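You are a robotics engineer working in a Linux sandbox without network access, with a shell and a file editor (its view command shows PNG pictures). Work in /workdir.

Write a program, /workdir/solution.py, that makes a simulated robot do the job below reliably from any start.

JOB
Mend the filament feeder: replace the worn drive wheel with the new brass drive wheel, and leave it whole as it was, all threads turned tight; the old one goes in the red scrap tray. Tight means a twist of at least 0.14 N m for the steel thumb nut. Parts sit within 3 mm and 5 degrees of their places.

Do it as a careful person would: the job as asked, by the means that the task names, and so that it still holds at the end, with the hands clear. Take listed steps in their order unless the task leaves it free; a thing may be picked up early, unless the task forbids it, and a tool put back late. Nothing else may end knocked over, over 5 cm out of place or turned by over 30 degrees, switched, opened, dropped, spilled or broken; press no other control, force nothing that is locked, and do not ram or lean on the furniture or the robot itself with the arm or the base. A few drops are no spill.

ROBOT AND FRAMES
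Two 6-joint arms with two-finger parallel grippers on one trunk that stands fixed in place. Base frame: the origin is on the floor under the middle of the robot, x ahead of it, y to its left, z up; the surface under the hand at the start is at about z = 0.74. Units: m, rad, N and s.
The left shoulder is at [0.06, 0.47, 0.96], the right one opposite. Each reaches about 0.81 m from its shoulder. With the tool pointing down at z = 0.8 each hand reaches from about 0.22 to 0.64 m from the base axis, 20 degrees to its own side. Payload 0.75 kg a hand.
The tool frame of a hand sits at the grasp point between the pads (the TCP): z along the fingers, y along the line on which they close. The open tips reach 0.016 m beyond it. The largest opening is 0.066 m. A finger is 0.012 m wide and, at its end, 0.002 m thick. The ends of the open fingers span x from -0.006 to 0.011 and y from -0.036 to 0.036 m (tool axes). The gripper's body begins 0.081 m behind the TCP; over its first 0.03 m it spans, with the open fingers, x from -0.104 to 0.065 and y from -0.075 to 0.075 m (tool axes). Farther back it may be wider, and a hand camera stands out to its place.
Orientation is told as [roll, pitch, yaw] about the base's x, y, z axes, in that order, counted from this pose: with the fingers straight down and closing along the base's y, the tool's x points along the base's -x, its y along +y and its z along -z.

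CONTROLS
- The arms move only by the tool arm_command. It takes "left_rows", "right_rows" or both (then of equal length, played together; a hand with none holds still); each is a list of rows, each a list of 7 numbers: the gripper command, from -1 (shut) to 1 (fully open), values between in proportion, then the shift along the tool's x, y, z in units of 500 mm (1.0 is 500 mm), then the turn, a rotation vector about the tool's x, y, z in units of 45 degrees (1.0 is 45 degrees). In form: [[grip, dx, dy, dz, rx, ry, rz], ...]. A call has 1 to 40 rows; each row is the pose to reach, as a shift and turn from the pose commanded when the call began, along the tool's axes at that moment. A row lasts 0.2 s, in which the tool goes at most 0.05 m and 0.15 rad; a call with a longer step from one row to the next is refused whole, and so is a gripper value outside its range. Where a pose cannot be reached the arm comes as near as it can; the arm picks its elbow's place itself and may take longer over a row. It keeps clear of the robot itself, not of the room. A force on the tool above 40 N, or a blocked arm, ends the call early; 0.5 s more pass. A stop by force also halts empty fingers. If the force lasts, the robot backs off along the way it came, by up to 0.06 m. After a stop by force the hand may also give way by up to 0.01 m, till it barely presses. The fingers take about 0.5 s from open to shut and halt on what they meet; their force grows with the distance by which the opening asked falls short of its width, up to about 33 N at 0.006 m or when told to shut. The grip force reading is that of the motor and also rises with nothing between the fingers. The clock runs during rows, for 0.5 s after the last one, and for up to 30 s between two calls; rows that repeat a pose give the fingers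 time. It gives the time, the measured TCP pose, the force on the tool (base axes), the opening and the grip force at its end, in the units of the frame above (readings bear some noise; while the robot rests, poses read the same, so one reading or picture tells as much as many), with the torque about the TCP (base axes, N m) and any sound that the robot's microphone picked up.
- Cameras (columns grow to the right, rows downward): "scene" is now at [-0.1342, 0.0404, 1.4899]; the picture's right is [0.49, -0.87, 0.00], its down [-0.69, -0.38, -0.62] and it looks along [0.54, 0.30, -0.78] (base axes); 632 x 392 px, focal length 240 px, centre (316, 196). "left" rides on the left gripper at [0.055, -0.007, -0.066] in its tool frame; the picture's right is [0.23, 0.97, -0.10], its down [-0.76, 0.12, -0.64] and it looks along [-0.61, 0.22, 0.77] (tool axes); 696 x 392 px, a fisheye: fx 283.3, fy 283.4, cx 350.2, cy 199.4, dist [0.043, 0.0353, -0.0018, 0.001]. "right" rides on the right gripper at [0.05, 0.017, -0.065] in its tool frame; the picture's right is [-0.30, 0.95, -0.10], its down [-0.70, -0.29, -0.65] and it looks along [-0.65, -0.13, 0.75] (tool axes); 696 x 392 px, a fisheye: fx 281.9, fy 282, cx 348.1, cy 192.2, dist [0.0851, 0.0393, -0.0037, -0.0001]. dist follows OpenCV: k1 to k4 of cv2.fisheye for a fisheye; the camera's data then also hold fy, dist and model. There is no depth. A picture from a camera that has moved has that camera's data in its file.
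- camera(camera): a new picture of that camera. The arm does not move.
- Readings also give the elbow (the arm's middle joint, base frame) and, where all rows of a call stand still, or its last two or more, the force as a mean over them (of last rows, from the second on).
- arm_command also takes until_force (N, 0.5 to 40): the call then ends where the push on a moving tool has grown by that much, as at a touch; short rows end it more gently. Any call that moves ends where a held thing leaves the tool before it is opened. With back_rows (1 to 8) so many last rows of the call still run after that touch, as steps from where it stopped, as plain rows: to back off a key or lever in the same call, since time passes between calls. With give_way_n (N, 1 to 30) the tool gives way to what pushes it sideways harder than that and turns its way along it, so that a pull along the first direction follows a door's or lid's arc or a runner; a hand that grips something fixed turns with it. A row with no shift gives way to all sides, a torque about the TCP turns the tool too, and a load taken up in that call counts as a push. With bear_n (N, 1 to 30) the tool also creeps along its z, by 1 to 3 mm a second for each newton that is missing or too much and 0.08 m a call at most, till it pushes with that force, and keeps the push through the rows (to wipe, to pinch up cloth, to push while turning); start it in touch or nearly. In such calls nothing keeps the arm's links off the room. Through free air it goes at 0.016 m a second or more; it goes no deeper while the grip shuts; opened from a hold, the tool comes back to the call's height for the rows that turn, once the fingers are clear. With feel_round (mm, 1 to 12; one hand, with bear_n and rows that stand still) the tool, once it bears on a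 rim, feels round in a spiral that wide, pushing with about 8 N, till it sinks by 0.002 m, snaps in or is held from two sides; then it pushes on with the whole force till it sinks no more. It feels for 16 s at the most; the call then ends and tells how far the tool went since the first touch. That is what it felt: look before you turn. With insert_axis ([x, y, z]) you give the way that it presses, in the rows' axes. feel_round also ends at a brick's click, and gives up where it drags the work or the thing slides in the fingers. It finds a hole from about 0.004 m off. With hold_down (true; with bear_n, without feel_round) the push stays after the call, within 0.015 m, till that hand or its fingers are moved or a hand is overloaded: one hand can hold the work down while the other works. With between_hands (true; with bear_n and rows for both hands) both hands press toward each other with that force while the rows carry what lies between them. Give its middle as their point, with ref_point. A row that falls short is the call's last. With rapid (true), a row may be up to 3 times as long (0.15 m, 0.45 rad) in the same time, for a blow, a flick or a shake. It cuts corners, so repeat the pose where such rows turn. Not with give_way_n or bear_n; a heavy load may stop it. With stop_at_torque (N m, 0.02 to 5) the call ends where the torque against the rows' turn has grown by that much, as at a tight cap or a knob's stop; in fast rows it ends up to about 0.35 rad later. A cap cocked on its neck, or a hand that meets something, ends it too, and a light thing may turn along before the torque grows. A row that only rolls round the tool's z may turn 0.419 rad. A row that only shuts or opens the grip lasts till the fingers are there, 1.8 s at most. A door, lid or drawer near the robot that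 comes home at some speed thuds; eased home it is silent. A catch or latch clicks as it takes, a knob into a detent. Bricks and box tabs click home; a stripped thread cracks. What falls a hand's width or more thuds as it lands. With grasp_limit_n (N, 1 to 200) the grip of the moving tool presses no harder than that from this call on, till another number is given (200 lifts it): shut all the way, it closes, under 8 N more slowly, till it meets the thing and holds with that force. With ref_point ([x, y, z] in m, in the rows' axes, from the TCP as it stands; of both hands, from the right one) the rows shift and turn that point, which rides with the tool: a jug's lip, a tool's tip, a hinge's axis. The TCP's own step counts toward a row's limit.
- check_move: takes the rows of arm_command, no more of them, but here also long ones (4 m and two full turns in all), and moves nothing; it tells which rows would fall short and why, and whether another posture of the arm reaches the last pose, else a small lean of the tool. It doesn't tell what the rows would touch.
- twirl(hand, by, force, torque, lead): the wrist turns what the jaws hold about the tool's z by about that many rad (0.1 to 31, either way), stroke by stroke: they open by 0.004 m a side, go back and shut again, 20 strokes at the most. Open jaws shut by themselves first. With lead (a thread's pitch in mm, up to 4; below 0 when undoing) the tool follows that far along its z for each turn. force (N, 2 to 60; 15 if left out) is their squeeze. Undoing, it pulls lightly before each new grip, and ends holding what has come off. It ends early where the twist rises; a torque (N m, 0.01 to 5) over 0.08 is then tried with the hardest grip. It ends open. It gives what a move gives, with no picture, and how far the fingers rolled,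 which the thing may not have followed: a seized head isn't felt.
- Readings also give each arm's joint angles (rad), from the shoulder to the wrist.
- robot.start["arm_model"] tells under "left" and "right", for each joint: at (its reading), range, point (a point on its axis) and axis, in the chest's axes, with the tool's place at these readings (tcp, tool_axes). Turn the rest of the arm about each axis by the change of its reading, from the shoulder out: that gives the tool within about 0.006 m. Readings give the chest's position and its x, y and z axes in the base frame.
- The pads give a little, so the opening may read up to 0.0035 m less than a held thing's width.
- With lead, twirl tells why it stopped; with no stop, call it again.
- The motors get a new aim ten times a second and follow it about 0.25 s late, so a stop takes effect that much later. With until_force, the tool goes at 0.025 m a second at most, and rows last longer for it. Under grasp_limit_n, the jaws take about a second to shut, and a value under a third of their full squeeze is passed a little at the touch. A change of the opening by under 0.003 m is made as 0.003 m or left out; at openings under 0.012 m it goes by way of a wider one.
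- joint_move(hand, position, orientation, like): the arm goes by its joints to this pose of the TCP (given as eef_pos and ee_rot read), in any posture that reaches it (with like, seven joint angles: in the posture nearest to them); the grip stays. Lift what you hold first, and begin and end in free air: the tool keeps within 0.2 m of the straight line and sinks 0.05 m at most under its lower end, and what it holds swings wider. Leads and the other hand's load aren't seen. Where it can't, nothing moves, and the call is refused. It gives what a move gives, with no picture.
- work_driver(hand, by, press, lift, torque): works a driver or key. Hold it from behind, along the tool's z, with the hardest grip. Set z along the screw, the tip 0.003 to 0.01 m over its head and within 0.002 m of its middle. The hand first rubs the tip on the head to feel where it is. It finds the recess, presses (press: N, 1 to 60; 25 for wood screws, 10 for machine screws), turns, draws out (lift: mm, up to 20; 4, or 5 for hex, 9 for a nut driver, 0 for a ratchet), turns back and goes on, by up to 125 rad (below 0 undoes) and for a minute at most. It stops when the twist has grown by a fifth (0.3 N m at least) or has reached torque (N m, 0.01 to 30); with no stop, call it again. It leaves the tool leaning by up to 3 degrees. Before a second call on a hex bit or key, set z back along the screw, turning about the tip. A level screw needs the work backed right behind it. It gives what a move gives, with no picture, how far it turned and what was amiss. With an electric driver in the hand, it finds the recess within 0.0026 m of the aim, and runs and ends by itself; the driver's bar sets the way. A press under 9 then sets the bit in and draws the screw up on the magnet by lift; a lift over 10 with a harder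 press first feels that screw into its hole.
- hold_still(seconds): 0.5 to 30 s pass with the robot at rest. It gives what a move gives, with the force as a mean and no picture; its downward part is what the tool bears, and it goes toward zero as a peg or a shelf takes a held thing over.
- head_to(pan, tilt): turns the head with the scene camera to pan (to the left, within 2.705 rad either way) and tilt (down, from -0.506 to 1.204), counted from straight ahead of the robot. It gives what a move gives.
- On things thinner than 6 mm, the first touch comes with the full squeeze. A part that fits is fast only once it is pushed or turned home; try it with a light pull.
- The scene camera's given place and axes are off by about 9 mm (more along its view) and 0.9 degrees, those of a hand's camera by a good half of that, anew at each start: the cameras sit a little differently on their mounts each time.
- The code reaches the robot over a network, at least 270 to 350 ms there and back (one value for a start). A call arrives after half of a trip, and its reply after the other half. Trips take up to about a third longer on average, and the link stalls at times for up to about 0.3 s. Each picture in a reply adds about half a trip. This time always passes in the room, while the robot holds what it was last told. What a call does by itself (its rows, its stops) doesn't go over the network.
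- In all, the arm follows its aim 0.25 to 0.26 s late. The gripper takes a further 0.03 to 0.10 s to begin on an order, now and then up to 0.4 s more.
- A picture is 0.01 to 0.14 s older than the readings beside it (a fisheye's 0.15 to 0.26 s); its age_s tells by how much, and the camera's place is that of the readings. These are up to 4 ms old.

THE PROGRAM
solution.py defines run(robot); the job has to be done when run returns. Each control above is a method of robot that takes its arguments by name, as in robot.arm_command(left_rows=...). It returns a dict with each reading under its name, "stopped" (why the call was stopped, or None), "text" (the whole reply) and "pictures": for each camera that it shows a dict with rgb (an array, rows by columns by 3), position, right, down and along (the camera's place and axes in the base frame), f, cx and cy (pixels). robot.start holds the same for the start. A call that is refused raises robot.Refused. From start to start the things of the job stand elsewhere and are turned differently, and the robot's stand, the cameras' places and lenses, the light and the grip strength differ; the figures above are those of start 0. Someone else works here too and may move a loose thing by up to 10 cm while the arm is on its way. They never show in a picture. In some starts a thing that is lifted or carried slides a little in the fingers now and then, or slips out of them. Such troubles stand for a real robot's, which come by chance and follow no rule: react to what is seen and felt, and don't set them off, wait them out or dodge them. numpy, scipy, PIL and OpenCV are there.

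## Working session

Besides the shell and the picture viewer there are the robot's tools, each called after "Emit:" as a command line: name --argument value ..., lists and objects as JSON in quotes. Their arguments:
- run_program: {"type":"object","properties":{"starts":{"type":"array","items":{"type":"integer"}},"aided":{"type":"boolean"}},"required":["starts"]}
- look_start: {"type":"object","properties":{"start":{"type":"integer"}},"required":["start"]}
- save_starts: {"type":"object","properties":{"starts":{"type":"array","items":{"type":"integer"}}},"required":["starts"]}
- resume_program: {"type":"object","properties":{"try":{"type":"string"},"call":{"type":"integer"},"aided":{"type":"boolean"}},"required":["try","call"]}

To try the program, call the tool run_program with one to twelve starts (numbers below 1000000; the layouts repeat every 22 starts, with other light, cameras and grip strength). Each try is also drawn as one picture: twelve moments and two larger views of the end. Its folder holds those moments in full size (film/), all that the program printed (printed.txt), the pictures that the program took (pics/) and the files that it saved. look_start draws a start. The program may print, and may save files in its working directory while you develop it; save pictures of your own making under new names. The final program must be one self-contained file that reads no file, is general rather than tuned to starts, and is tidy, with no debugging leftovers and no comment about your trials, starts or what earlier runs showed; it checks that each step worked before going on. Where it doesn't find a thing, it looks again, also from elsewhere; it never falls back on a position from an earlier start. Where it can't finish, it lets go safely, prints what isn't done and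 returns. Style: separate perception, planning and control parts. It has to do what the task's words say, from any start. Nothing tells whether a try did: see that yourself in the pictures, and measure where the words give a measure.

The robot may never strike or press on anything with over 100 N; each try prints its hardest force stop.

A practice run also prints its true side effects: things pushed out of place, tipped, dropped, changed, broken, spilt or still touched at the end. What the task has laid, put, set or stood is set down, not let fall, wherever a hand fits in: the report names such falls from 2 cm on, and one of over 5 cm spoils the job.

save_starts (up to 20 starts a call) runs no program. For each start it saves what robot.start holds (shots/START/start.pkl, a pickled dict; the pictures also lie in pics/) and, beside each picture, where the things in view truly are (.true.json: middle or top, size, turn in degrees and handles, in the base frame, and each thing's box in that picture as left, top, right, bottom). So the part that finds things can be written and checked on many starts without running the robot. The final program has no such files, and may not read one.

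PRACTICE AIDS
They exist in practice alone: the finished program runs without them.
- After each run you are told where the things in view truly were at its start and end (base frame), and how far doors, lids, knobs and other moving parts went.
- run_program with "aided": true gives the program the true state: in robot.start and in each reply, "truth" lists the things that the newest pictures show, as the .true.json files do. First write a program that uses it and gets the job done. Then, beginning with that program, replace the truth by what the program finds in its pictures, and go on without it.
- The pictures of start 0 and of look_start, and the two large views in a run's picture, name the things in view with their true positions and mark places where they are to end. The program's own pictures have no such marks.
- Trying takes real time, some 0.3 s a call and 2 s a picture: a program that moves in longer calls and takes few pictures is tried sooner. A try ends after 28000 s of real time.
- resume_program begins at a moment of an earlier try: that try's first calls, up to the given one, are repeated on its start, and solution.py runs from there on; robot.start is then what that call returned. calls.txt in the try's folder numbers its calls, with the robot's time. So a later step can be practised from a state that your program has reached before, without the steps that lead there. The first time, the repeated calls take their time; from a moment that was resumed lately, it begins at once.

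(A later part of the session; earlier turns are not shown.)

Emit:
run_program --starts '[20,21,5016,5018,5023,5024,5028,5033,5035,5019,5025,5030]'

```text
start 20: the program ran to its end; ended at 1558 s after 698 calls; force stops 0; side effects: none; picture: runs/036_start20/film.png
truly, at the start (base frame, m): brass drive wheel middle [0.395, 0.028, 0.751], turned 2.0 degrees; white gear middle [0.511, 0.121, 0.821], turned -85.0 degrees; feeder cover middle [0.511, 0.121, 0.833], turned -85.0 degrees; steel thumb nut middle [0.507, 0.167, 0.844], turned -85.0 degrees; steel thumb nut middle [0.515, 0.076, 0.844], turned -85.0 degrees; red hand wheel middle [0.511, 0.121, 0.845], turned -85.0 degrees; worn drive wheel middle [0.511, 0.121, 0.803], turned -85.0 degrees; scrap top [0.502, -0.033, 0.744], turned 178.0 degrees; red scrap tray middle [0.502, -0.033, 0.753], turned 178.0 degrees
truly, at the end (base frame, m): feeder cover middle [0.511, 0.121, 0.833], turned -85.0 degrees; steel thumb nut middle [0.507, 0.167, 0.844], turned 4.0 degrees; steel thumb nut middle [0.515, 0.076, 0.844], turned -88.0 degrees; red hand wheel middle [0.511, 0.121, 0.845], turned -85.0 degrees; worn drive wheel middle [0.504, -0.036, 0.755], turned -46.0 degrees; scrap top [0.502, -0.033, 0.744], turned 178.0 degrees
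The feeder is whole again with the brass drive wheel, and the worn one is in the scrap tray.

start 21: the program ran to its end; ended at 2969 s after 988 calls; force stops 0; side effects: none; picture: runs/036_start21/film.png
truly, at the start (base frame, m): brass drive wheel middle [0.541, -0.06, 0.753], turned 54.0 degrees; white gear middle [0.501, 0.101, 0.821], turned -84.0 degrees; feeder cover middle [0.501, 0.101, 0.833], turned -84.0 degrees; steel thumb nut middle [0.496, 0.146, 0.845], turned 107.0 degrees; steel thumb nut middle [0.505, 0.056, 0.845], turned 73.0 degrees; red hand wheel middle [0.501, 0.101, 0.845], turned -84.0 degrees; scrap top [0.38, -0.117, 0.747], turned 80.0 degrees; red scrap tray middle [0.38, -0.117, 0.755], turned 80.0 degrees
truly, at the end (base frame, m): brass drive wheel middle [0.541, -0.06, 0.753], turned 54.0 degrees; feeder cover middle [0.501, 0.101, 0.833], turned -84.0 degrees; steel thumb nut middle [0.496, 0.146, 0.845], turned 107.0 degrees; steel thumb nut middle [0.505, 0.056, 0.845], turned 73.0 degrees; red hand wheel middle [0.414, 0.073, 0.749], turned 180.0 degrees; worn drive wheel middle [0.501, 0.101, 0.803], turned -84.0 degrees; scrap top [0.38, -0.117, 0.747], turned 80.0 degrees; red scrap tray middle [0.38, -0.117, 0.755], turned 80.0 degrees
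Stopped because the thumb nut is nowhere to be seen. Not done: take off the thumb nut; take off the thumb nut; take off the cover; take off the white gear; put the worn drive wheel in the scrap tray; fit the brass drive wheel; fit the white gear; fit the cover; fit the thumb nut; fit the thumb nut; fit the red hand wheel.

start 5016: the program ran to its end; ended at 1033 s after 507 calls; force stops 0; side effects: none; picture: runs/036_start5016/film.png
truly, at the start (base frame, m): brass drive wheel middle [0.405, 0.305, 0.751], turned -143.0 degrees; feeder cover middle [0.479, 0.228, 0.837], turned -83.0 degrees; steel thumb nut middle [0.474, 0.275, 0.848], turned 58.0 degrees; steel thumb nut middle [0.485, 0.18, 0.849], turned 144.0 degrees; red hand wheel middle [0.479, 0.228, 0.849], turned -83.0 degrees; scrap top [0.434, 0.068, 0.744], turned -68.0 degrees; red scrap tray middle [0.434, 0.068, 0.752], turned -68.0 degrees; leaflet middle [0.658, 0.134, 0.871], turned -88.0 degrees
truly, at the end (base frame, m): feeder cover middle [0.479, 0.228, 0.837], turned -83.0 degrees; steel thumb nut middle [0.474, 0.275, 0.848], turned 179.0 degrees; steel thumb nut middle [0.485, 0.18, 0.848], turned -71.0 degrees; red hand wheel middle [0.479, 0.228, 0.849], turned -83.0 degrees; worn drive wheel middle [0.434, 0.068, 0.755], turned -68.0 degrees; scrap top [0.434, 0.068, 0.744], turned -68.0 degrees
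The feeder is whole again with the brass drive wheel, and the worn one is in the scrap tray.

start 5018: the program ran to its end; ended at 1341 s after 612 calls; force stops 0; side effects: none; picture: runs/036_start5018/film.png
truly, at the start (base frame, m): brass drive wheel middle [0.32, -0.109, 0.752], turned 174.0 degrees; white gear middle [0.491, 0.149, 0.823], turned -86.0 degrees; feeder cover middle [0.491, 0.149, 0.836], turned -86.0 degrees; steel thumb nut middle [0.488, 0.195, 0.846], turned -86.0 degrees; steel thumb nut middle [0.494, 0.102, 0.847], turned 133.0 degrees; red hand wheel middle [0.491, 0.149, 0.847], turned -86.0 degrees; worn drive wheel middle [0.491, 0.149, 0.804], turned -86.0 degrees; scrap top [0.39, -0.012, 0.745], turned -102.0 degrees; red scrap tray middle [0.39, -0.012, 0.754], turned -102.0 degrees
truly, at the end (base frame, m): feeder cover middle [0.491, 0.149, 0.836], turned -86.0 degrees; steel thumb nut middle [0.488, 0.195, 0.846], turned 17.0 degrees; steel thumb nut middle [0.494, 0.102, 0.846], turned -134.0 degrees; red hand wheel middle [0.491, 0.149, 0.847], turned -87.0 degrees; worn drive wheel middle [0.39, -0.012, 0.756], turned -44.0 degrees; scrap top [0.39, -0.012, 0.745], turned -102.0 degrees; red scrap tray middle [0.39, -0.012, 0.754], turned -102.0 degrees
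The feeder is whole again with the brass drive wheel, and the worn one is in the scrap tray.

start 5023: the program ran to its end; ended at 1588 s after 718 calls; force stops 1, the hardest at 40 N; side effects: none; picture: runs/036_start5023/film.png
truly, at the start (base frame, m): brass drive wheel middle [0.541, -0.205, 0.76], turned 65.0 degrees; white gear middle [0.486, 0.078, 0.829], turned -83.0 degrees; feeder cover middle [0.486, 0.078, 0.841], turned -83.0 degrees; steel thumb nut middle [0.481, 0.123, 0.853], turned 47.0 degrees; steel thumb nut middle [0.492, 0.033, 0.853], turned 83.0 degrees; red hand wheel middle [0.486, 0.078, 0.853], turned -83.0 degrees; worn drive wheel middle [0.486, 0.078, 0.811], turned -83.0 degrees; scrap top [0.381, -0.047, 0.754], turned 46.0 degrees; red scrap tray middle [0.381, -0.047, 0.762], turned 46.0 degrees; leaflet middle [0.65, 0.085, 0.881], turned -83.0 degrees
truly, at the end (base frame, m): feeder cover middle [0.487, 0.079, 0.841], turned -83.0 degrees; steel thumb nut middle [0.481, 0.123, 0.852], turned -138.0 degrees; steel thumb nut middle [0.492, 0.033, 0.852], turned -93.0 degrees; red hand wheel middle [0.486, 0.078, 0.853], turned -83.0 degrees; worn drive wheel middle [0.382, -0.047, 0.764], turned -90.0 degrees; scrap top [0.381, -0.047, 0.754], turned 46.0 degrees; red scrap tray middle [0.381, -0.047, 0.762], turned 46.0 degrees
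The feeder is whole again with the brass drive wheel, and the worn one is in the scrap tray.

start 5024: the program ran to its end; ended at 1035 s after 503 calls; force stops 0; side effects: none; picture: runs/036_start5024/film.png
truly, at the start (base frame, m): brass drive wheel middle [0.341, 0.086, 0.756], turned 87.0 degrees; feeder cover middle [0.508, 0.199, 0.839], turned -85.0 degrees; steel thumb nut middle [0.504, 0.245, 0.849], turned -85.0 degrees; steel thumb nut middle [0.511, 0.153, 0.85], turned 79.0 degrees; red hand wheel middle [0.508, 0.199, 0.85], turned -85.0 degrees; scrap top [0.428, 0.047, 0.749], turned 63.0 degrees; red scrap tray middle [0.428, 0.047, 0.757], turned 63.0 degrees; leaflet middle [0.673, 0.185, 0.871], turned -77.0 degrees
truly, at the end (base frame, m): feeder cover middle [0.508, 0.198, 0.839], turned -86.0 degrees; steel thumb nut middle [0.504, 0.245, 0.849], turned -176.0 degrees; steel thumb nut middle [0.511, 0.153, 0.849], turned -32.0 degrees; red hand wheel middle [0.508, 0.199, 0.85], turned -25.0 degrees; worn drive wheel middle [0.427, 0.048, 0.76], turned -41.0 degrees; scrap top [0.429, 0.047, 0.749], turned 63.0 degrees
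The feeder is whole again with the brass drive wheel, and the worn one is in the scrap tray.

start 5028: the program ran to its end; ended at 1408 s after 644 calls; force stops 0; side effects: none; picture: runs/036_start5028/film.png
truly, at the start (base frame, m): brass drive wheel middle [0.363, -0.044, 0.747], turned 66.0 degrees; feeder cover middle [0.497, 0.141, 0.831], turned -84.0 degrees; steel thumb nut middle [0.492, 0.187, 0.842], turned -168.0 degrees; steel thumb nut middle [0.501, 0.094, 0.842], turned -84.0 degrees; red hand wheel middle [0.497, 0.141, 0.843], turned -84.0 degrees; worn drive wheel middle [0.497, 0.141, 0.8], turned -84.0 degrees; scrap top [0.533, -0.039, 0.741], turned 23.0 degrees; red scrap tray middle [0.533, -0.039, 0.749], turned 23.0 degrees; leaflet middle [0.711, 0.21, 0.859], turned -90.0 degrees
truly, at the end (base frame, m): feeder cover middle [0.496, 0.141, 0.831], turned -84.0 degrees; steel thumb nut middle [0.492, 0.187, 0.842], turned -70.0 degrees; steel thumb nut middle [0.501, 0.094, 0.842], turned -102.0 degrees; red hand wheel middle [0.497, 0.141, 0.843], turned -85.0 degrees; worn drive wheel middle [0.533, -0.039, 0.751], turned -94.0 degrees; scrap top [0.533, -0.039, 0.741], turned 23.0 degrees
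The feeder is whole again with the brass drive wheel, and the worn one is in the scrap tray.

start 5033: the program ran to its end; ended at 1814 s after 862 calls; force stops 0; side effects: none; picture: runs/036_start5033/film.png
truly, at the start (base frame, m): brass drive wheel middle [0.387, 0.054, 0.742], turned -7.0 degrees; feeder cover middle [0.525, 0.139, 0.822], turned -91.0 degrees; steel thumb nut middle [0.526, 0.184, 0.832], turned -91.0 degrees; red hand wheel middle [0.525, 0.139, 0.833], turned -91.0 degrees; scrap top [0.466, -0.153, 0.736], turned 78.0 degrees; red scrap tray middle [0.466, -0.153, 0.745], turned 78.0 degrees
truly, at the end (base frame, m): feeder cover middle [0.525, 0.139, 0.822], turned -92.0 degrees; steel thumb nut middle [0.526, 0.184, 0.832], turned -127.0 degrees; steel thumb nut middle [0.524, 0.095, 0.832], turned -123.0 degrees; red hand wheel middle [0.525, 0.139, 0.833], turned -1.0 degrees; worn drive wheel middle [0.465, -0.153, 0.746], turned -116.0 degrees; scrap top [0.466, -0.153, 0.736], turned 78.0 degrees; red scrap tray middle [0.466, -0.153, 0.745], turned 78.0 degrees
The feeder is whole again with the brass drive wheel, and the worn one is in the scrap tray.

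start 5035: the program ran to its end; ended at 1069 s after 511 calls; force stops 0; side effects: none; picture: runs/036_start5035/film.png
truly, at the start (base frame, m): brass drive wheel middle [0.517, -0.158, 0.745], turned 3.0 degrees; feeder cover middle [0.488, 0.195, 0.826], turned -87.0 degrees; steel thumb nut middle [0.485, 0.24, 0.836], turned -87.0 degrees; steel thumb nut middle [0.49, 0.15, 0.836], turned -87.0 degrees; red hand wheel middle [0.488, 0.195, 0.838], turned -87.0 degrees; scrap top [0.435, 0.042, 0.739], turned -172.0 degrees; red scrap tray middle [0.435, 0.042, 0.747], turned -172.0 degrees
truly, at the end (base frame, m): feeder cover middle [0.488, 0.195, 0.826], turned -87.0 degrees; steel thumb nut middle [0.485, 0.24, 0.836], turned 50.0 degrees; steel thumb nut middle [0.49, 0.15, 0.836], turned 43.0 degrees; red hand wheel middle [0.488, 0.195, 0.838], turned -86.0 degrees; worn drive wheel middle [0.435, 0.042, 0.749], turned -52.0 degrees; scrap top [0.435, 0.042, 0.739], turned -172.0 degrees
The feeder is whole again with the brass drive wheel, and the worn one is in the scrap tray.

start 5019: the program ran to its end; ended at 1617 s after 749 calls; force stops 0; side effects: none; picture: runs/036_start5019/film.png
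truly, at the start (base frame, m): feeder cover middle [0.509, 0.107, 0.832], turned -95.0 degrees; steel thumb nut middle [0.513, 0.152, 0.843], turned -95.0 degrees; steel thumb nut middle [0.506, 0.061, 0.843], turned 171.0 degrees; red hand wheel middle [0.509, 0.107, 0.844], turned -95.0 degrees; scrap top [0.37, -0.046, 0.744], turned 14.0 degrees; red scrap tray middle [0.37, -0.046, 0.752], turned 14.0 degrees; leaflet middle [0.721, 0.072, 0.873], turned -99.0 degrees
truly, at the end (base frame, m): feeder cover middle [0.509, 0.107, 0.832], turned -95.0 degrees; steel thumb nut middle [0.513, 0.152, 0.843], turned 117.0 degrees; steel thumb nut middle [0.506, 0.061, 0.843], turned -153.0 degrees; red hand wheel middle [0.509, 0.107, 0.844], turned -77.0 degrees; worn drive wheel middle [0.371, -0.045, 0.754], turned -31.0 degrees; scrap top [0.37, -0.045, 0.744], turned 14.0 degrees; red scrap tray middle [0.37, -0.045, 0.752], turned 14.0 degrees
The feeder is whole again with the brass drive wheel, and the worn one is in the scrap tray.

start 5025: the program ran to its end; ended at 1637 s after 802 calls; force stops 0; side effects: none; picture: runs/036_start5025/film.png
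truly, at the start (base frame, m): brass drive wheel middle [0.43, 0.181, 0.744], turned -87.0 degrees; white gear middle [0.516, 0.094, 0.813], turned -89.0 degrees; feeder cover middle [0.516, 0.094, 0.825], turned -89.0 degrees; steel thumb nut middle [0.515, 0.139, 0.835], turned -89.0 degrees; steel thumb nut middle [0.517, 0.049, 0.836], turned 89.0 degrees; red hand wheel middle [0.516, 0.094, 0.836], turned -89.0 degrees; worn drive wheel middle [0.516, 0.094, 0.795], turned -89.0 degrees; scrap top [0.477, -0.215, 0.738], turned 51.0 degrees; red scrap tray middle [0.477, -0.215, 0.746], turned 51.0 degrees; leaflet middle [0.716, 0.051, 0.861], turned -100.0 degrees
truly, at the end (base frame, m): feeder cover middle [0.516, 0.094, 0.825], turned -89.0 degrees; steel thumb nut middle [0.515, 0.139, 0.835], turned -110.0 degrees; steel thumb nut middle [0.517, 0.049, 0.835], turned -81.0 degrees; red hand wheel middle [0.516, 0.094, 0.836], turned -89.0 degrees; worn drive wheel middle [0.477, -0.213, 0.748], turned -144.0 degrees; scrap top [0.477, -0.215, 0.738], turned 51.0 degrees; red scrap tray middle [0.477, -0.215, 0.746], turned 51.0 degrees
The feeder is whole again with the brass drive wheel, and the worn one is in the scrap tray.

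start 5030: the program ran to its end; ended at 1433 s after 669 calls; force stops 0; side effects: none; picture: runs/036_start5030/film.png
truly, at the start (base frame, m): brass drive wheel middle [0.394, -0.047, 0.744], turned 131.0 degrees; white gear middle [0.501, 0.095, 0.813], turned -91.0 degrees; feeder cover middle [0.501, 0.095, 0.825], turned -91.0 degrees; steel thumb nut middle [0.502, 0.14, 0.837], turned -52.0 degrees; steel thumb nut middle [0.501, 0.049, 0.837], turned 1.0 degrees; red hand wheel middle [0.501, 0.095, 0.837], turned -91.0 degrees; worn drive wheel middle [0.501, 0.095, 0.795], turned -91.0 degrees; scrap top [0.498, -0.124, 0.737], turned -100.0 degrees; red scrap tray middle [0.498, -0.124, 0.746], turned -100.0 degrees
truly, at the end (base frame, m): feeder cover middle [0.502, 0.094, 0.825], turned -91.0 degrees; steel thumb nut middle [0.502, 0.14, 0.836], turned -78.0 degrees; steel thumb nut middle [0.501, 0.049, 0.836], turned -131.0 degrees; red hand wheel middle [0.501, 0.095, 0.837], turned -91.0 degrees; worn drive wheel middle [0.497, -0.124, 0.748], turned -116.0 degrees; scrap top [0.498, -0.124, 0.737], turned -100.0 degrees; red scrap tray middle [0.498, -0.124, 0.746], turned -100.0 degrees
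The feeder is whole again with the brass drive wheel, and the worn one is in the scrap tray.
```

View /workdir/runs/036_start21/film.png

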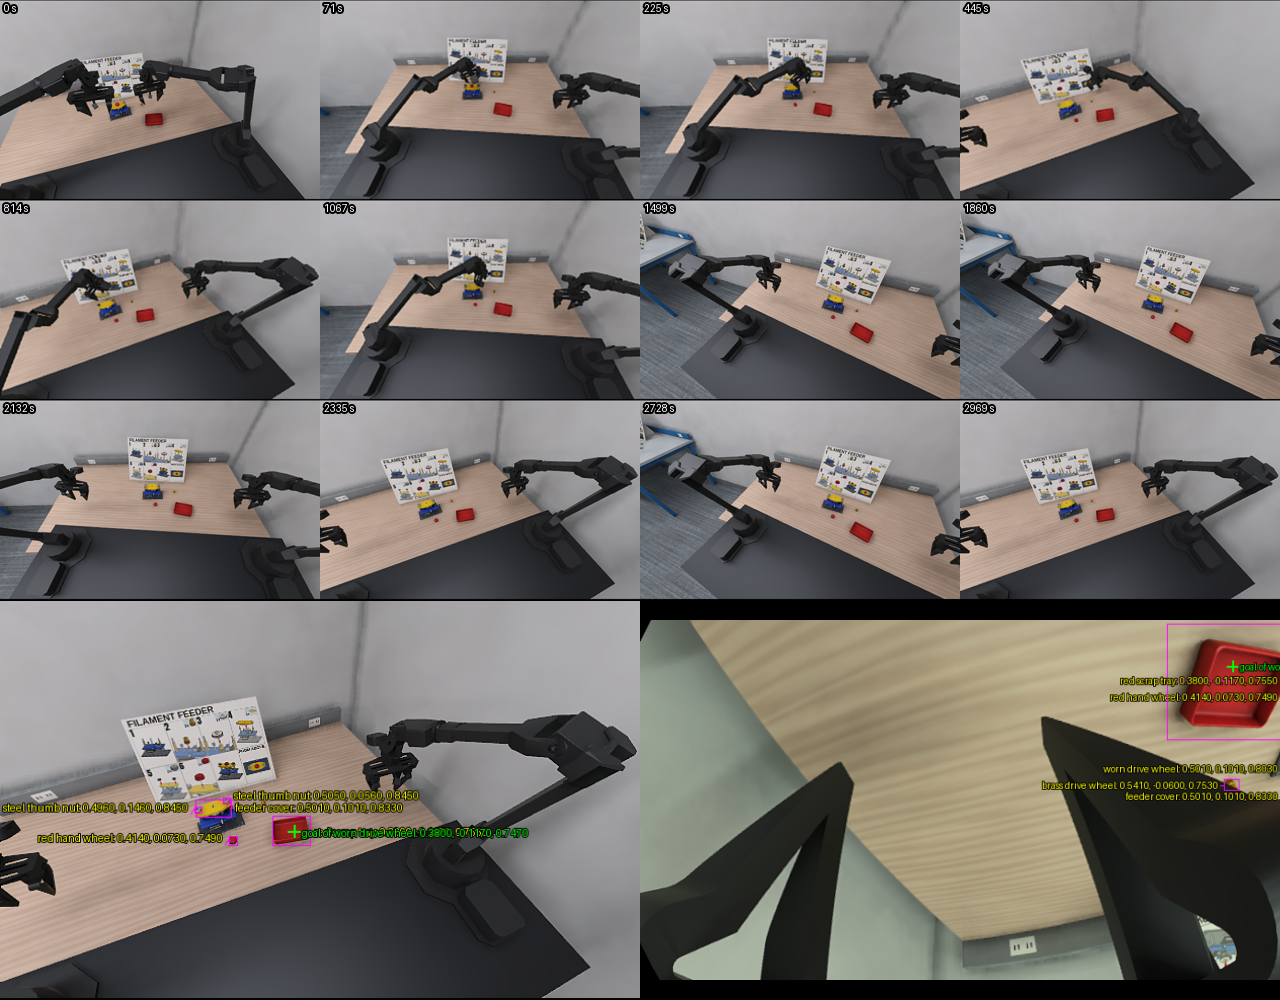

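```bash
cd /workdir && ls runs/036_start21 runs/036_start21/pics | head -60; sed -n 1,110p runs/036_start21/calls.txt | cut -c1-150
```

```text
runs/036_start21:
calls.txt
film
film.png
pics
printed.txt
solution.py

runs/036_start21/pics:
000_left.json
000_left.png
000_right.json
000_right.png
000_scene.json
000_scene.png
003_left.json
003_left.png
006_left.json
006_left.png
009_right.json
009_right.png
012_right.json
012_right.png
014_scene.json
014_scene.png
015_scene.json
015_scene.png
018_left.json
018_left.png
020_left.json
020_left.png
023_left.json
023_left.png
027_left.json
027_left.png
030_left.json
030_left.png
033_left.json
033_left.png
036_scene.json
036_scene.png
039_left.json
039_left.png
043_left.json
043_left.png
056_left.json
056_left.png
057_left.json
057_left.png
066_left.json
066_left.png
068_left.json
068_left.png
074_left.json
074_left.png
076_left.json
076_left.png
080_left.json
080_left.png
082_left.json
1 2.1 s joint_move
2 3.6 s arm_command
3 4.0 s camera
4 6.3 s arm_command
5 6.8 s camera
6 9.4 s joint_move
7 10.8 s arm_command
8 11.2 s camera
9 13.0 s arm_command
10 13.5 s camera
11 15.5 s head_to
12 15.9 s camera
13 16.5 s camera
14 22.1 s arm_command
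15 22.5 s camera
16 25.5 s arm_command
17 25.9 s camera
18 32.3 s arm_command
19 32.6 s camera
20 42.2 s arm_command
21 44.3 s arm_command
22 44.6 s camera
23 49.0 s arm_command
24 49.4 s camera
25 56.1 s arm_command
26 56.5 s camera
27 61.8 s arm_command
28 62.2 s camera
29 70.7 s arm_command
30 71.1 s camera
31 73.2 s arm_command
32 81.1 s arm_command
33 81.5 s camera
34 83.9 s arm_command
35 85.6 s arm_command
36 87.3 s arm_command
37 88.9 s arm_command
38 90.6 s arm_command
39 92.0 s arm_command
40 93.1 s arm_command
41 95.4 s arm_command
42 102.3 s arm_command
43 102.6 s camera
44 103.3 s camera
45 107.0 s arm_command
46 108.3 s arm_command
47 109.8 s arm_command
48 112.1 s arm_command
49 113.8 s arm_command
50 120.6 s arm_command
51 121.0 s camera
52 123.3 s arm_command
53 123.7 s camera
54 125.1 s arm_command
55 126.6 s arm_command
56 128.1 s arm_command
57 130.0 s arm_command
58 130.4 s camera
59 132.6 s arm_command
60 133.0 s camera
61 134.8 s arm_command
62 137.7 s arm_command
63 138.0 s camera
64 144.5 s arm_command
65 144.8 s camera
66 149.6 s arm_command
67 150.0 s camera
68 152.6 s arm_command
69 153.0 s camera
70 155.7 s arm_command
71 156.1 s camera
72 162.1 s arm_command
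73 162.5 s camera
74 168.3 s arm_command
75 168.8 s camera
76 174.2 s arm_command
77 174.6 s camera
78 184.1 s arm_command
79 184.6 s camera
80 189.0 s arm_command
81 189.4 s camera
82 198.6 s arm_command
83 198.9 s camera
84 205.3 s arm_command
85 205.7 s camera
86 210.4 s arm_command
87 210.8 s camera
88 217.3 s arm_command
89 217.8 s camera
90 224.8 s arm_command
91 225.3 s camera
92 232.2 s arm_command
93 232.6 s camera
94 236.4 s arm_command
95 236.8 s camera
96 240.7 s arm_command
97 241.1 s camera
98 245.1 s arm_command
99 245.5 s camera
100 252.9 s arm_command
101 253.3 s camera
102 262.8 s arm_command
103 268.4 s arm_command
104 268.9 s camera
105 278.5 s arm_command
106 280.5 s arm_command
107 281.0 s camera
108 284.7 s arm_command
109 285.1 s camera
110 288.6 s arm_command
```

```bash
cd /workdir && python - <<'EOF'
from PIL import Image
d='runs/036_start21/pics/'
ims=[Image.open(d+n+'_left.png') for n in ('043','066','068','074')]
m=Image.new('RGB',(1392,784))
for i,im in enumerate(ims): m.paste(im,((i%2)*696,(i//2)*392))
m.save('/tmp/m.png')
EOF
cat src/20_vision.py
```

```text
# ======================================================================================
# Perception: fitting solid models to the edges of a picture.
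# ======================================================================================

class Picture:
    """One picture with its lens."""

    def __init__(self, shot):
        self.rgb = cv2.GaussianBlur(np.asarray(shot["rgb"], np.float32), (0, 0), 0.6)
        self.focal = np.array([shot["f"], shot.get("fy", shot["f"])])
        self.centre = np.array([shot["cx"], shot["cy"]])
        self.bend = np.array(shot["dist"], float) if shot.get("model") == "fisheye" else None
        axes = Rotation.from_matrix(np.array([shot["right"], shot["down"], shot["along"]]).T).as_matrix()
        self.told_pose = pose_of(1000 * np.array(shot["position"], float), axes)
        self.size = np.array(self.rgb.shape[1::-1])

    def _bent(self, angle):
        if self.bend is None:
            return np.tan(np.minimum(angle, 1.5))
        k, a2 = self.bend, np.minimum(angle, 1.5) ** 2
        return angle * (1 + a2 * (k[0] + a2 * (k[1] + a2 * (k[2] + a2 * k[3]))))

    def project(self, points):
        side = np.hypot(points[..., 0], points[..., 1]) + 1e-9
        scale = self._bent(np.arctan2(side, points[..., 2])) / side
        return points[..., :2] * scale[..., None] * self.focal + self.centre

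    def rays(self, pixels):
        flat = (np.asarray(pixels, float) - self.centre) / self.focal
        radius = np.linalg.norm(flat, axis=-1, keepdims=True) + 1e-9
        table = np.linspace(0, 1.45, 600)
        angle = np.interp(radius, self._bent(table), table)
        return np.concatenate([flat / radius * np.sin(angle), np.cos(angle)], -1)

    def shows(self, pixels, margin=4):
        inside = ((pixels >= margin) & (pixels <= self.size - 1 - margin)).all(-1)
        return inside & (self.rays(pixels)[..., 2] > 0.45)

    def colours(self, pixels):
        pixels = np.asarray(pixels, np.float32)
        grid = pixels.reshape(len(pixels), -1, 2)
        out = cv2.remap(self.rgb, grid, None, cv2.INTER_CUBIC, borderMode=cv2.BORDER_REPLICATE)
        return np.maximum(out, 0).reshape(pixels.shape[:-1] + (3,))


def tints(rgb):
    """Measures that are high on each of the materials that colour or darkness tells apart."""
    r, g, b = np.moveaxis(np.log(rgb + 12.0), -1, 0)
    warm, dark = (r + g) / 2 - b, -(r + g + b) / 3
    return {"hole": dark, "blue": b - r, "red": r - g, "yellow": warm, "brass": warm, "dark": dark,
            "finger": -np.maximum(np.maximum(r, g), b)}


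class Body:
    """Solids with their pose in the camera's frame."""

    def __init__(self, solids, pose):
        self.solids, self.pose = solids, pose


def first_hits(bodies, rays):
    """Range and material of what each ray from the camera meets first."""
    ranges = np.full(len(rays), np.inf)
    materials = np.full(len(rays), "", dtype="U8")
    for body in bodies:
        eye, local = inverse(body.pose)[:3, 3], rays @ body.pose[:3, :3]
        for solid in body.solids:
            reach = solid.ranges(eye, local)
            nearer = reach < ranges - 1e-3
            ranges[nearer], materials[nearer] = reach[nearer], solid.material
    return ranges, materials


class Outline:
    """Points on the visible outline of a body, and the edges that the picture has across it."""

    STEP = 0.5

    def __init__(self, picture, body, others=(), spacing=4.0):
        self.picture = picture
        eye = inverse(body.pose)[:3, 3]
        starts, ends, middles, materials = [], [], [], []
        for solid in body.solids:
            if solid.traced:
                edges = solid.silhouette(eye)
                starts.append(solid.corners[edges[:, 0]])
                ends.append(solid.corners[edges[:, 1]])
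                middles.append(np.tile(solid.middle, (len(edges), 1)))
                materials += [solid.material] * len(edges)
        starts, ends, middles = np.vstack(starts), np.vstack(ends), np.vstack(middles)

        def pixels_of(points):
            return picture.project(transform(body.pose, points))

        lengths = np.minimum(np.linalg.norm(pixels_of(ends) - pixels_of(starts), axis=1), 600)
        total = np.r_[0, np.cumsum(lengths)]
        marks = np.arange(spacing / 2, total[-1], spacing)
        edge = np.searchsorted(total, marks) - 1
        share = ((marks - total[edge]) / lengths[edge])[:, None]
        points = starts[edge] + share * (ends - starts)[edge]
        pixels = pixels_of(points)
        along = unit(pixels_of(points + 0.05 * unit(ends - starts)[edge]) - pixels)
        normals = np.c_[along[:, 1], -along[:, 0]]
        inward = pixels_of(points + 0.05 * unit(middles[edge] - points)) - pixels
        normals *= -np.sign((normals * inward).sum(1))[:, None]

        bodies = [body, *others]
        seen = transform(body.pose, points)
        depth = np.linalg.norm(seen, axis=1)
        own = np.array(materials, dtype="U8")[edge]
        hits = [first_hits(bodies, picture.rays(pixels + k * normals)) for k in (-2.0, 0.3, 3.0)]
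        keep = picture.shows(pixels) & (seen[:, 2] > 0) & (hits[1][0] > depth - 1.0) & (hits[2][0] > depth - 4.0)
        keep &= (hits[0][1] == own) & (hits[1][1] != own) & (hits[2][1] == hits[1][1])
        self.points, self.pixels, self.normals = points[keep], pixels[keep], normals[keep]
        self.inner, self.outer = own[keep], hits[2][1][keep]

    def __len__(self):
        return len(self.points)

    def search(self, reach):
        """Rates every place within reach (pixels) across the outline as the edge looked for."""
        side = int(round(2.0 / self.STEP))
        count = int(np.ceil(reach / self.STEP)) + side
        across = np.arange(-count, count + 1) * self.STEP
        along = np.c_[-self.normals[:, 1], self.normals[:, 0]]
        line = self.pixels[:, None] + across[:, None] * self.normals[:, None]
        rgb = np.mean([self.picture.colours(line + k * along[:, None]) for k in (-1.0, 0.0, 1.0)], 0)
        slope = np.linalg.norm(rgb[:, 2:] - rgb[:, :-2], axis=2)[:, side - 1:1 - side]
        before, after = tints(rgb[:, :-2 * side]), tints(rgb[:, 2 * side:])
        known, change = np.zeros(len(self), bool), np.zeros_like(slope)
        for name in before:
            for materials, sign in ((self.inner, 1), (self.outer, -1)):
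                rows = (materials == name) & ~known
                change[rows] = sign * (before[name] - after[name])[rows]
                known |= rows
        level = rgb[:, side:-side].mean(2) + 30
        rating = np.clip((slope / level + 0.25 * np.abs(before["yellow"] - after["yellow"]) - 0.045) / 0.12, 0, 1)
        rating *= np.where(known[:, None], np.clip((change - 0.08) / 0.25, 0, 1), 0.5)
        left, mid, right = slope[:, :-2], slope[:, 1:-1], slope[:, 2:]
        peak = (mid > left) & (mid >= right)
        fine = np.where(peak, (left - right) / (2 * np.minimum(left + right - 2 * mid, -1e-6)), 0)
        self.offsets = across[side + 1:-side - 1] + fine * self.STEP
        self.ratings = np.where(peak, rating[:, 1:-1], 0)

    def best_shift(self, reach):
        """The shift of the whole outline, within reach, that lays most of it on rated edges."""
        smooth = cv2.GaussianBlur(self.ratings.astype(np.float32), (13, 1), 2.5)
        steps = np.arange(-reach, reach + 0.1, 1.0)
        shifts = np.array([(x, y) for x in steps for y in steps if np.hypot(x, y) <= reach])
        columns = np.round(shifts @ self.normals.T / self.STEP).astype(int) + smooth.shape[1] // 2
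        votes = smooth[np.arange(len(self)), np.clip(columns, 0, smooth.shape[1] - 1)].sum(1)
        return shifts[np.argmax(votes * (1 - 0.2 * (shifts ** 2).sum(1) / reach ** 2))]

    def matches(self, expected, spread):
        """For each point, the edge near where it is expected, and a weight for it."""
        weights = self.ratings * np.exp(-0.5 * ((self.offsets - expected[:, None]) / spread) ** 2)
        rows, best = np.arange(len(self)), weights.argmax(1)
        return self.offsets[rows, best], weights[rows, best]


class Fit:
    """A pose fitted in the camera's frame, and its covariance. Placed is that pose in the base frame.

    Found are the materials of the outline's points that lie on edges, and the support is their share.
    """

    def __init__(self, pose, support=0.0, found=(), covariance=None):
        self.pose, self.support, self.found, self.count, self.placed = pose, support, list(found), len(found), None
        self.covariance = np.eye(6) * 1e4 if covariance is None else covariance


def belief(shift, turn, axes=None):
    """Information matrix for standard deviations of shift and turn along the given axes."""
    axes = np.eye(3) if axes is None else axes
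    matrix = np.zeros((6, 6))
    matrix[:3, :3] = axes @ np.diag(np.broadcast_to(shift, 3) ** -2.0) @ axes.T
    matrix[3:, 3:] = axes @ np.diag(np.broadcast_to(turn, 3) ** -2.0) @ axes.T
    return matrix


def fit_pose(picture, body, others, prior, reach, pivot=(0, 0, 0), spacing=4.0):
    """Moves a body so that its outline lies on the picture's edges.

    The body's pose is the first guess, right to within reach (pixels); prior is the information
    that the guess carries about the pivot (a point of the body) and the axes.
    """
    guess = body.pose
    body = Body(body.solids, guess)
    anchor = transform(guess, pivot)
    stages = [(reach, [4.0, 3.0, 2.5]), (6, [2.5, 2.0, 1.5]), (4, [1.5, 1.0, 0.8, 0.8])]
    for stage, (span, spreads) in enumerate(stages):
        outline = Outline(picture, body, others, spacing)
        if len(outline) < 8:
            return Fit(guess)
        outline.search(span + (6 if stage == 0 else 0))
        expected = np.zeros(len(outline))
        if stage == 0 and reach > 3:
            expected = outline.normals @ outline.best_shift(reach)
        for spread in spreads:
            for _ in range(2):
                found, weights = outline.matches(expected, spread)
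                seen, centre = transform(body.pose, outline.points), transform(body.pose, pivot)
                pixels = picture.project(seen)
                slope = np.stack([((picture.project(seen + 0.01 * e) - pixels) * outline.normals).sum(1) / 0.01
                                  for e in np.eye(3)], 1)
                rows = np.hstack([slope, np.cross(seen - centre, slope)])
                error = found - ((pixels - outline.pixels) * outline.normals).sum(1)
                weights = weights * spacing / (4.0 * max(spread, 1.0) ** 2)
                drift = np.r_[centre - anchor, rotation_vector(body.pose[:3, :3] @ guess[:3, :3].T)]
                information = rows.T @ (rows * weights[:, None]) + prior
                step = np.linalg.solve(information, rows.T @ (weights * error) - prior @ drift)
                body.pose = shifted(turned(body.pose, step[3:], centre), step[:3])
                expected = found - error + rows @ step
    found, weights = outline.matches(expected, 1.5)
    hit = (np.abs(found - expected) < 1.2) & (weights > 0.1)
    return Fit(body.pose, float(hit.mean()), outline.inner[hit], np.linalg.inv(information))
```

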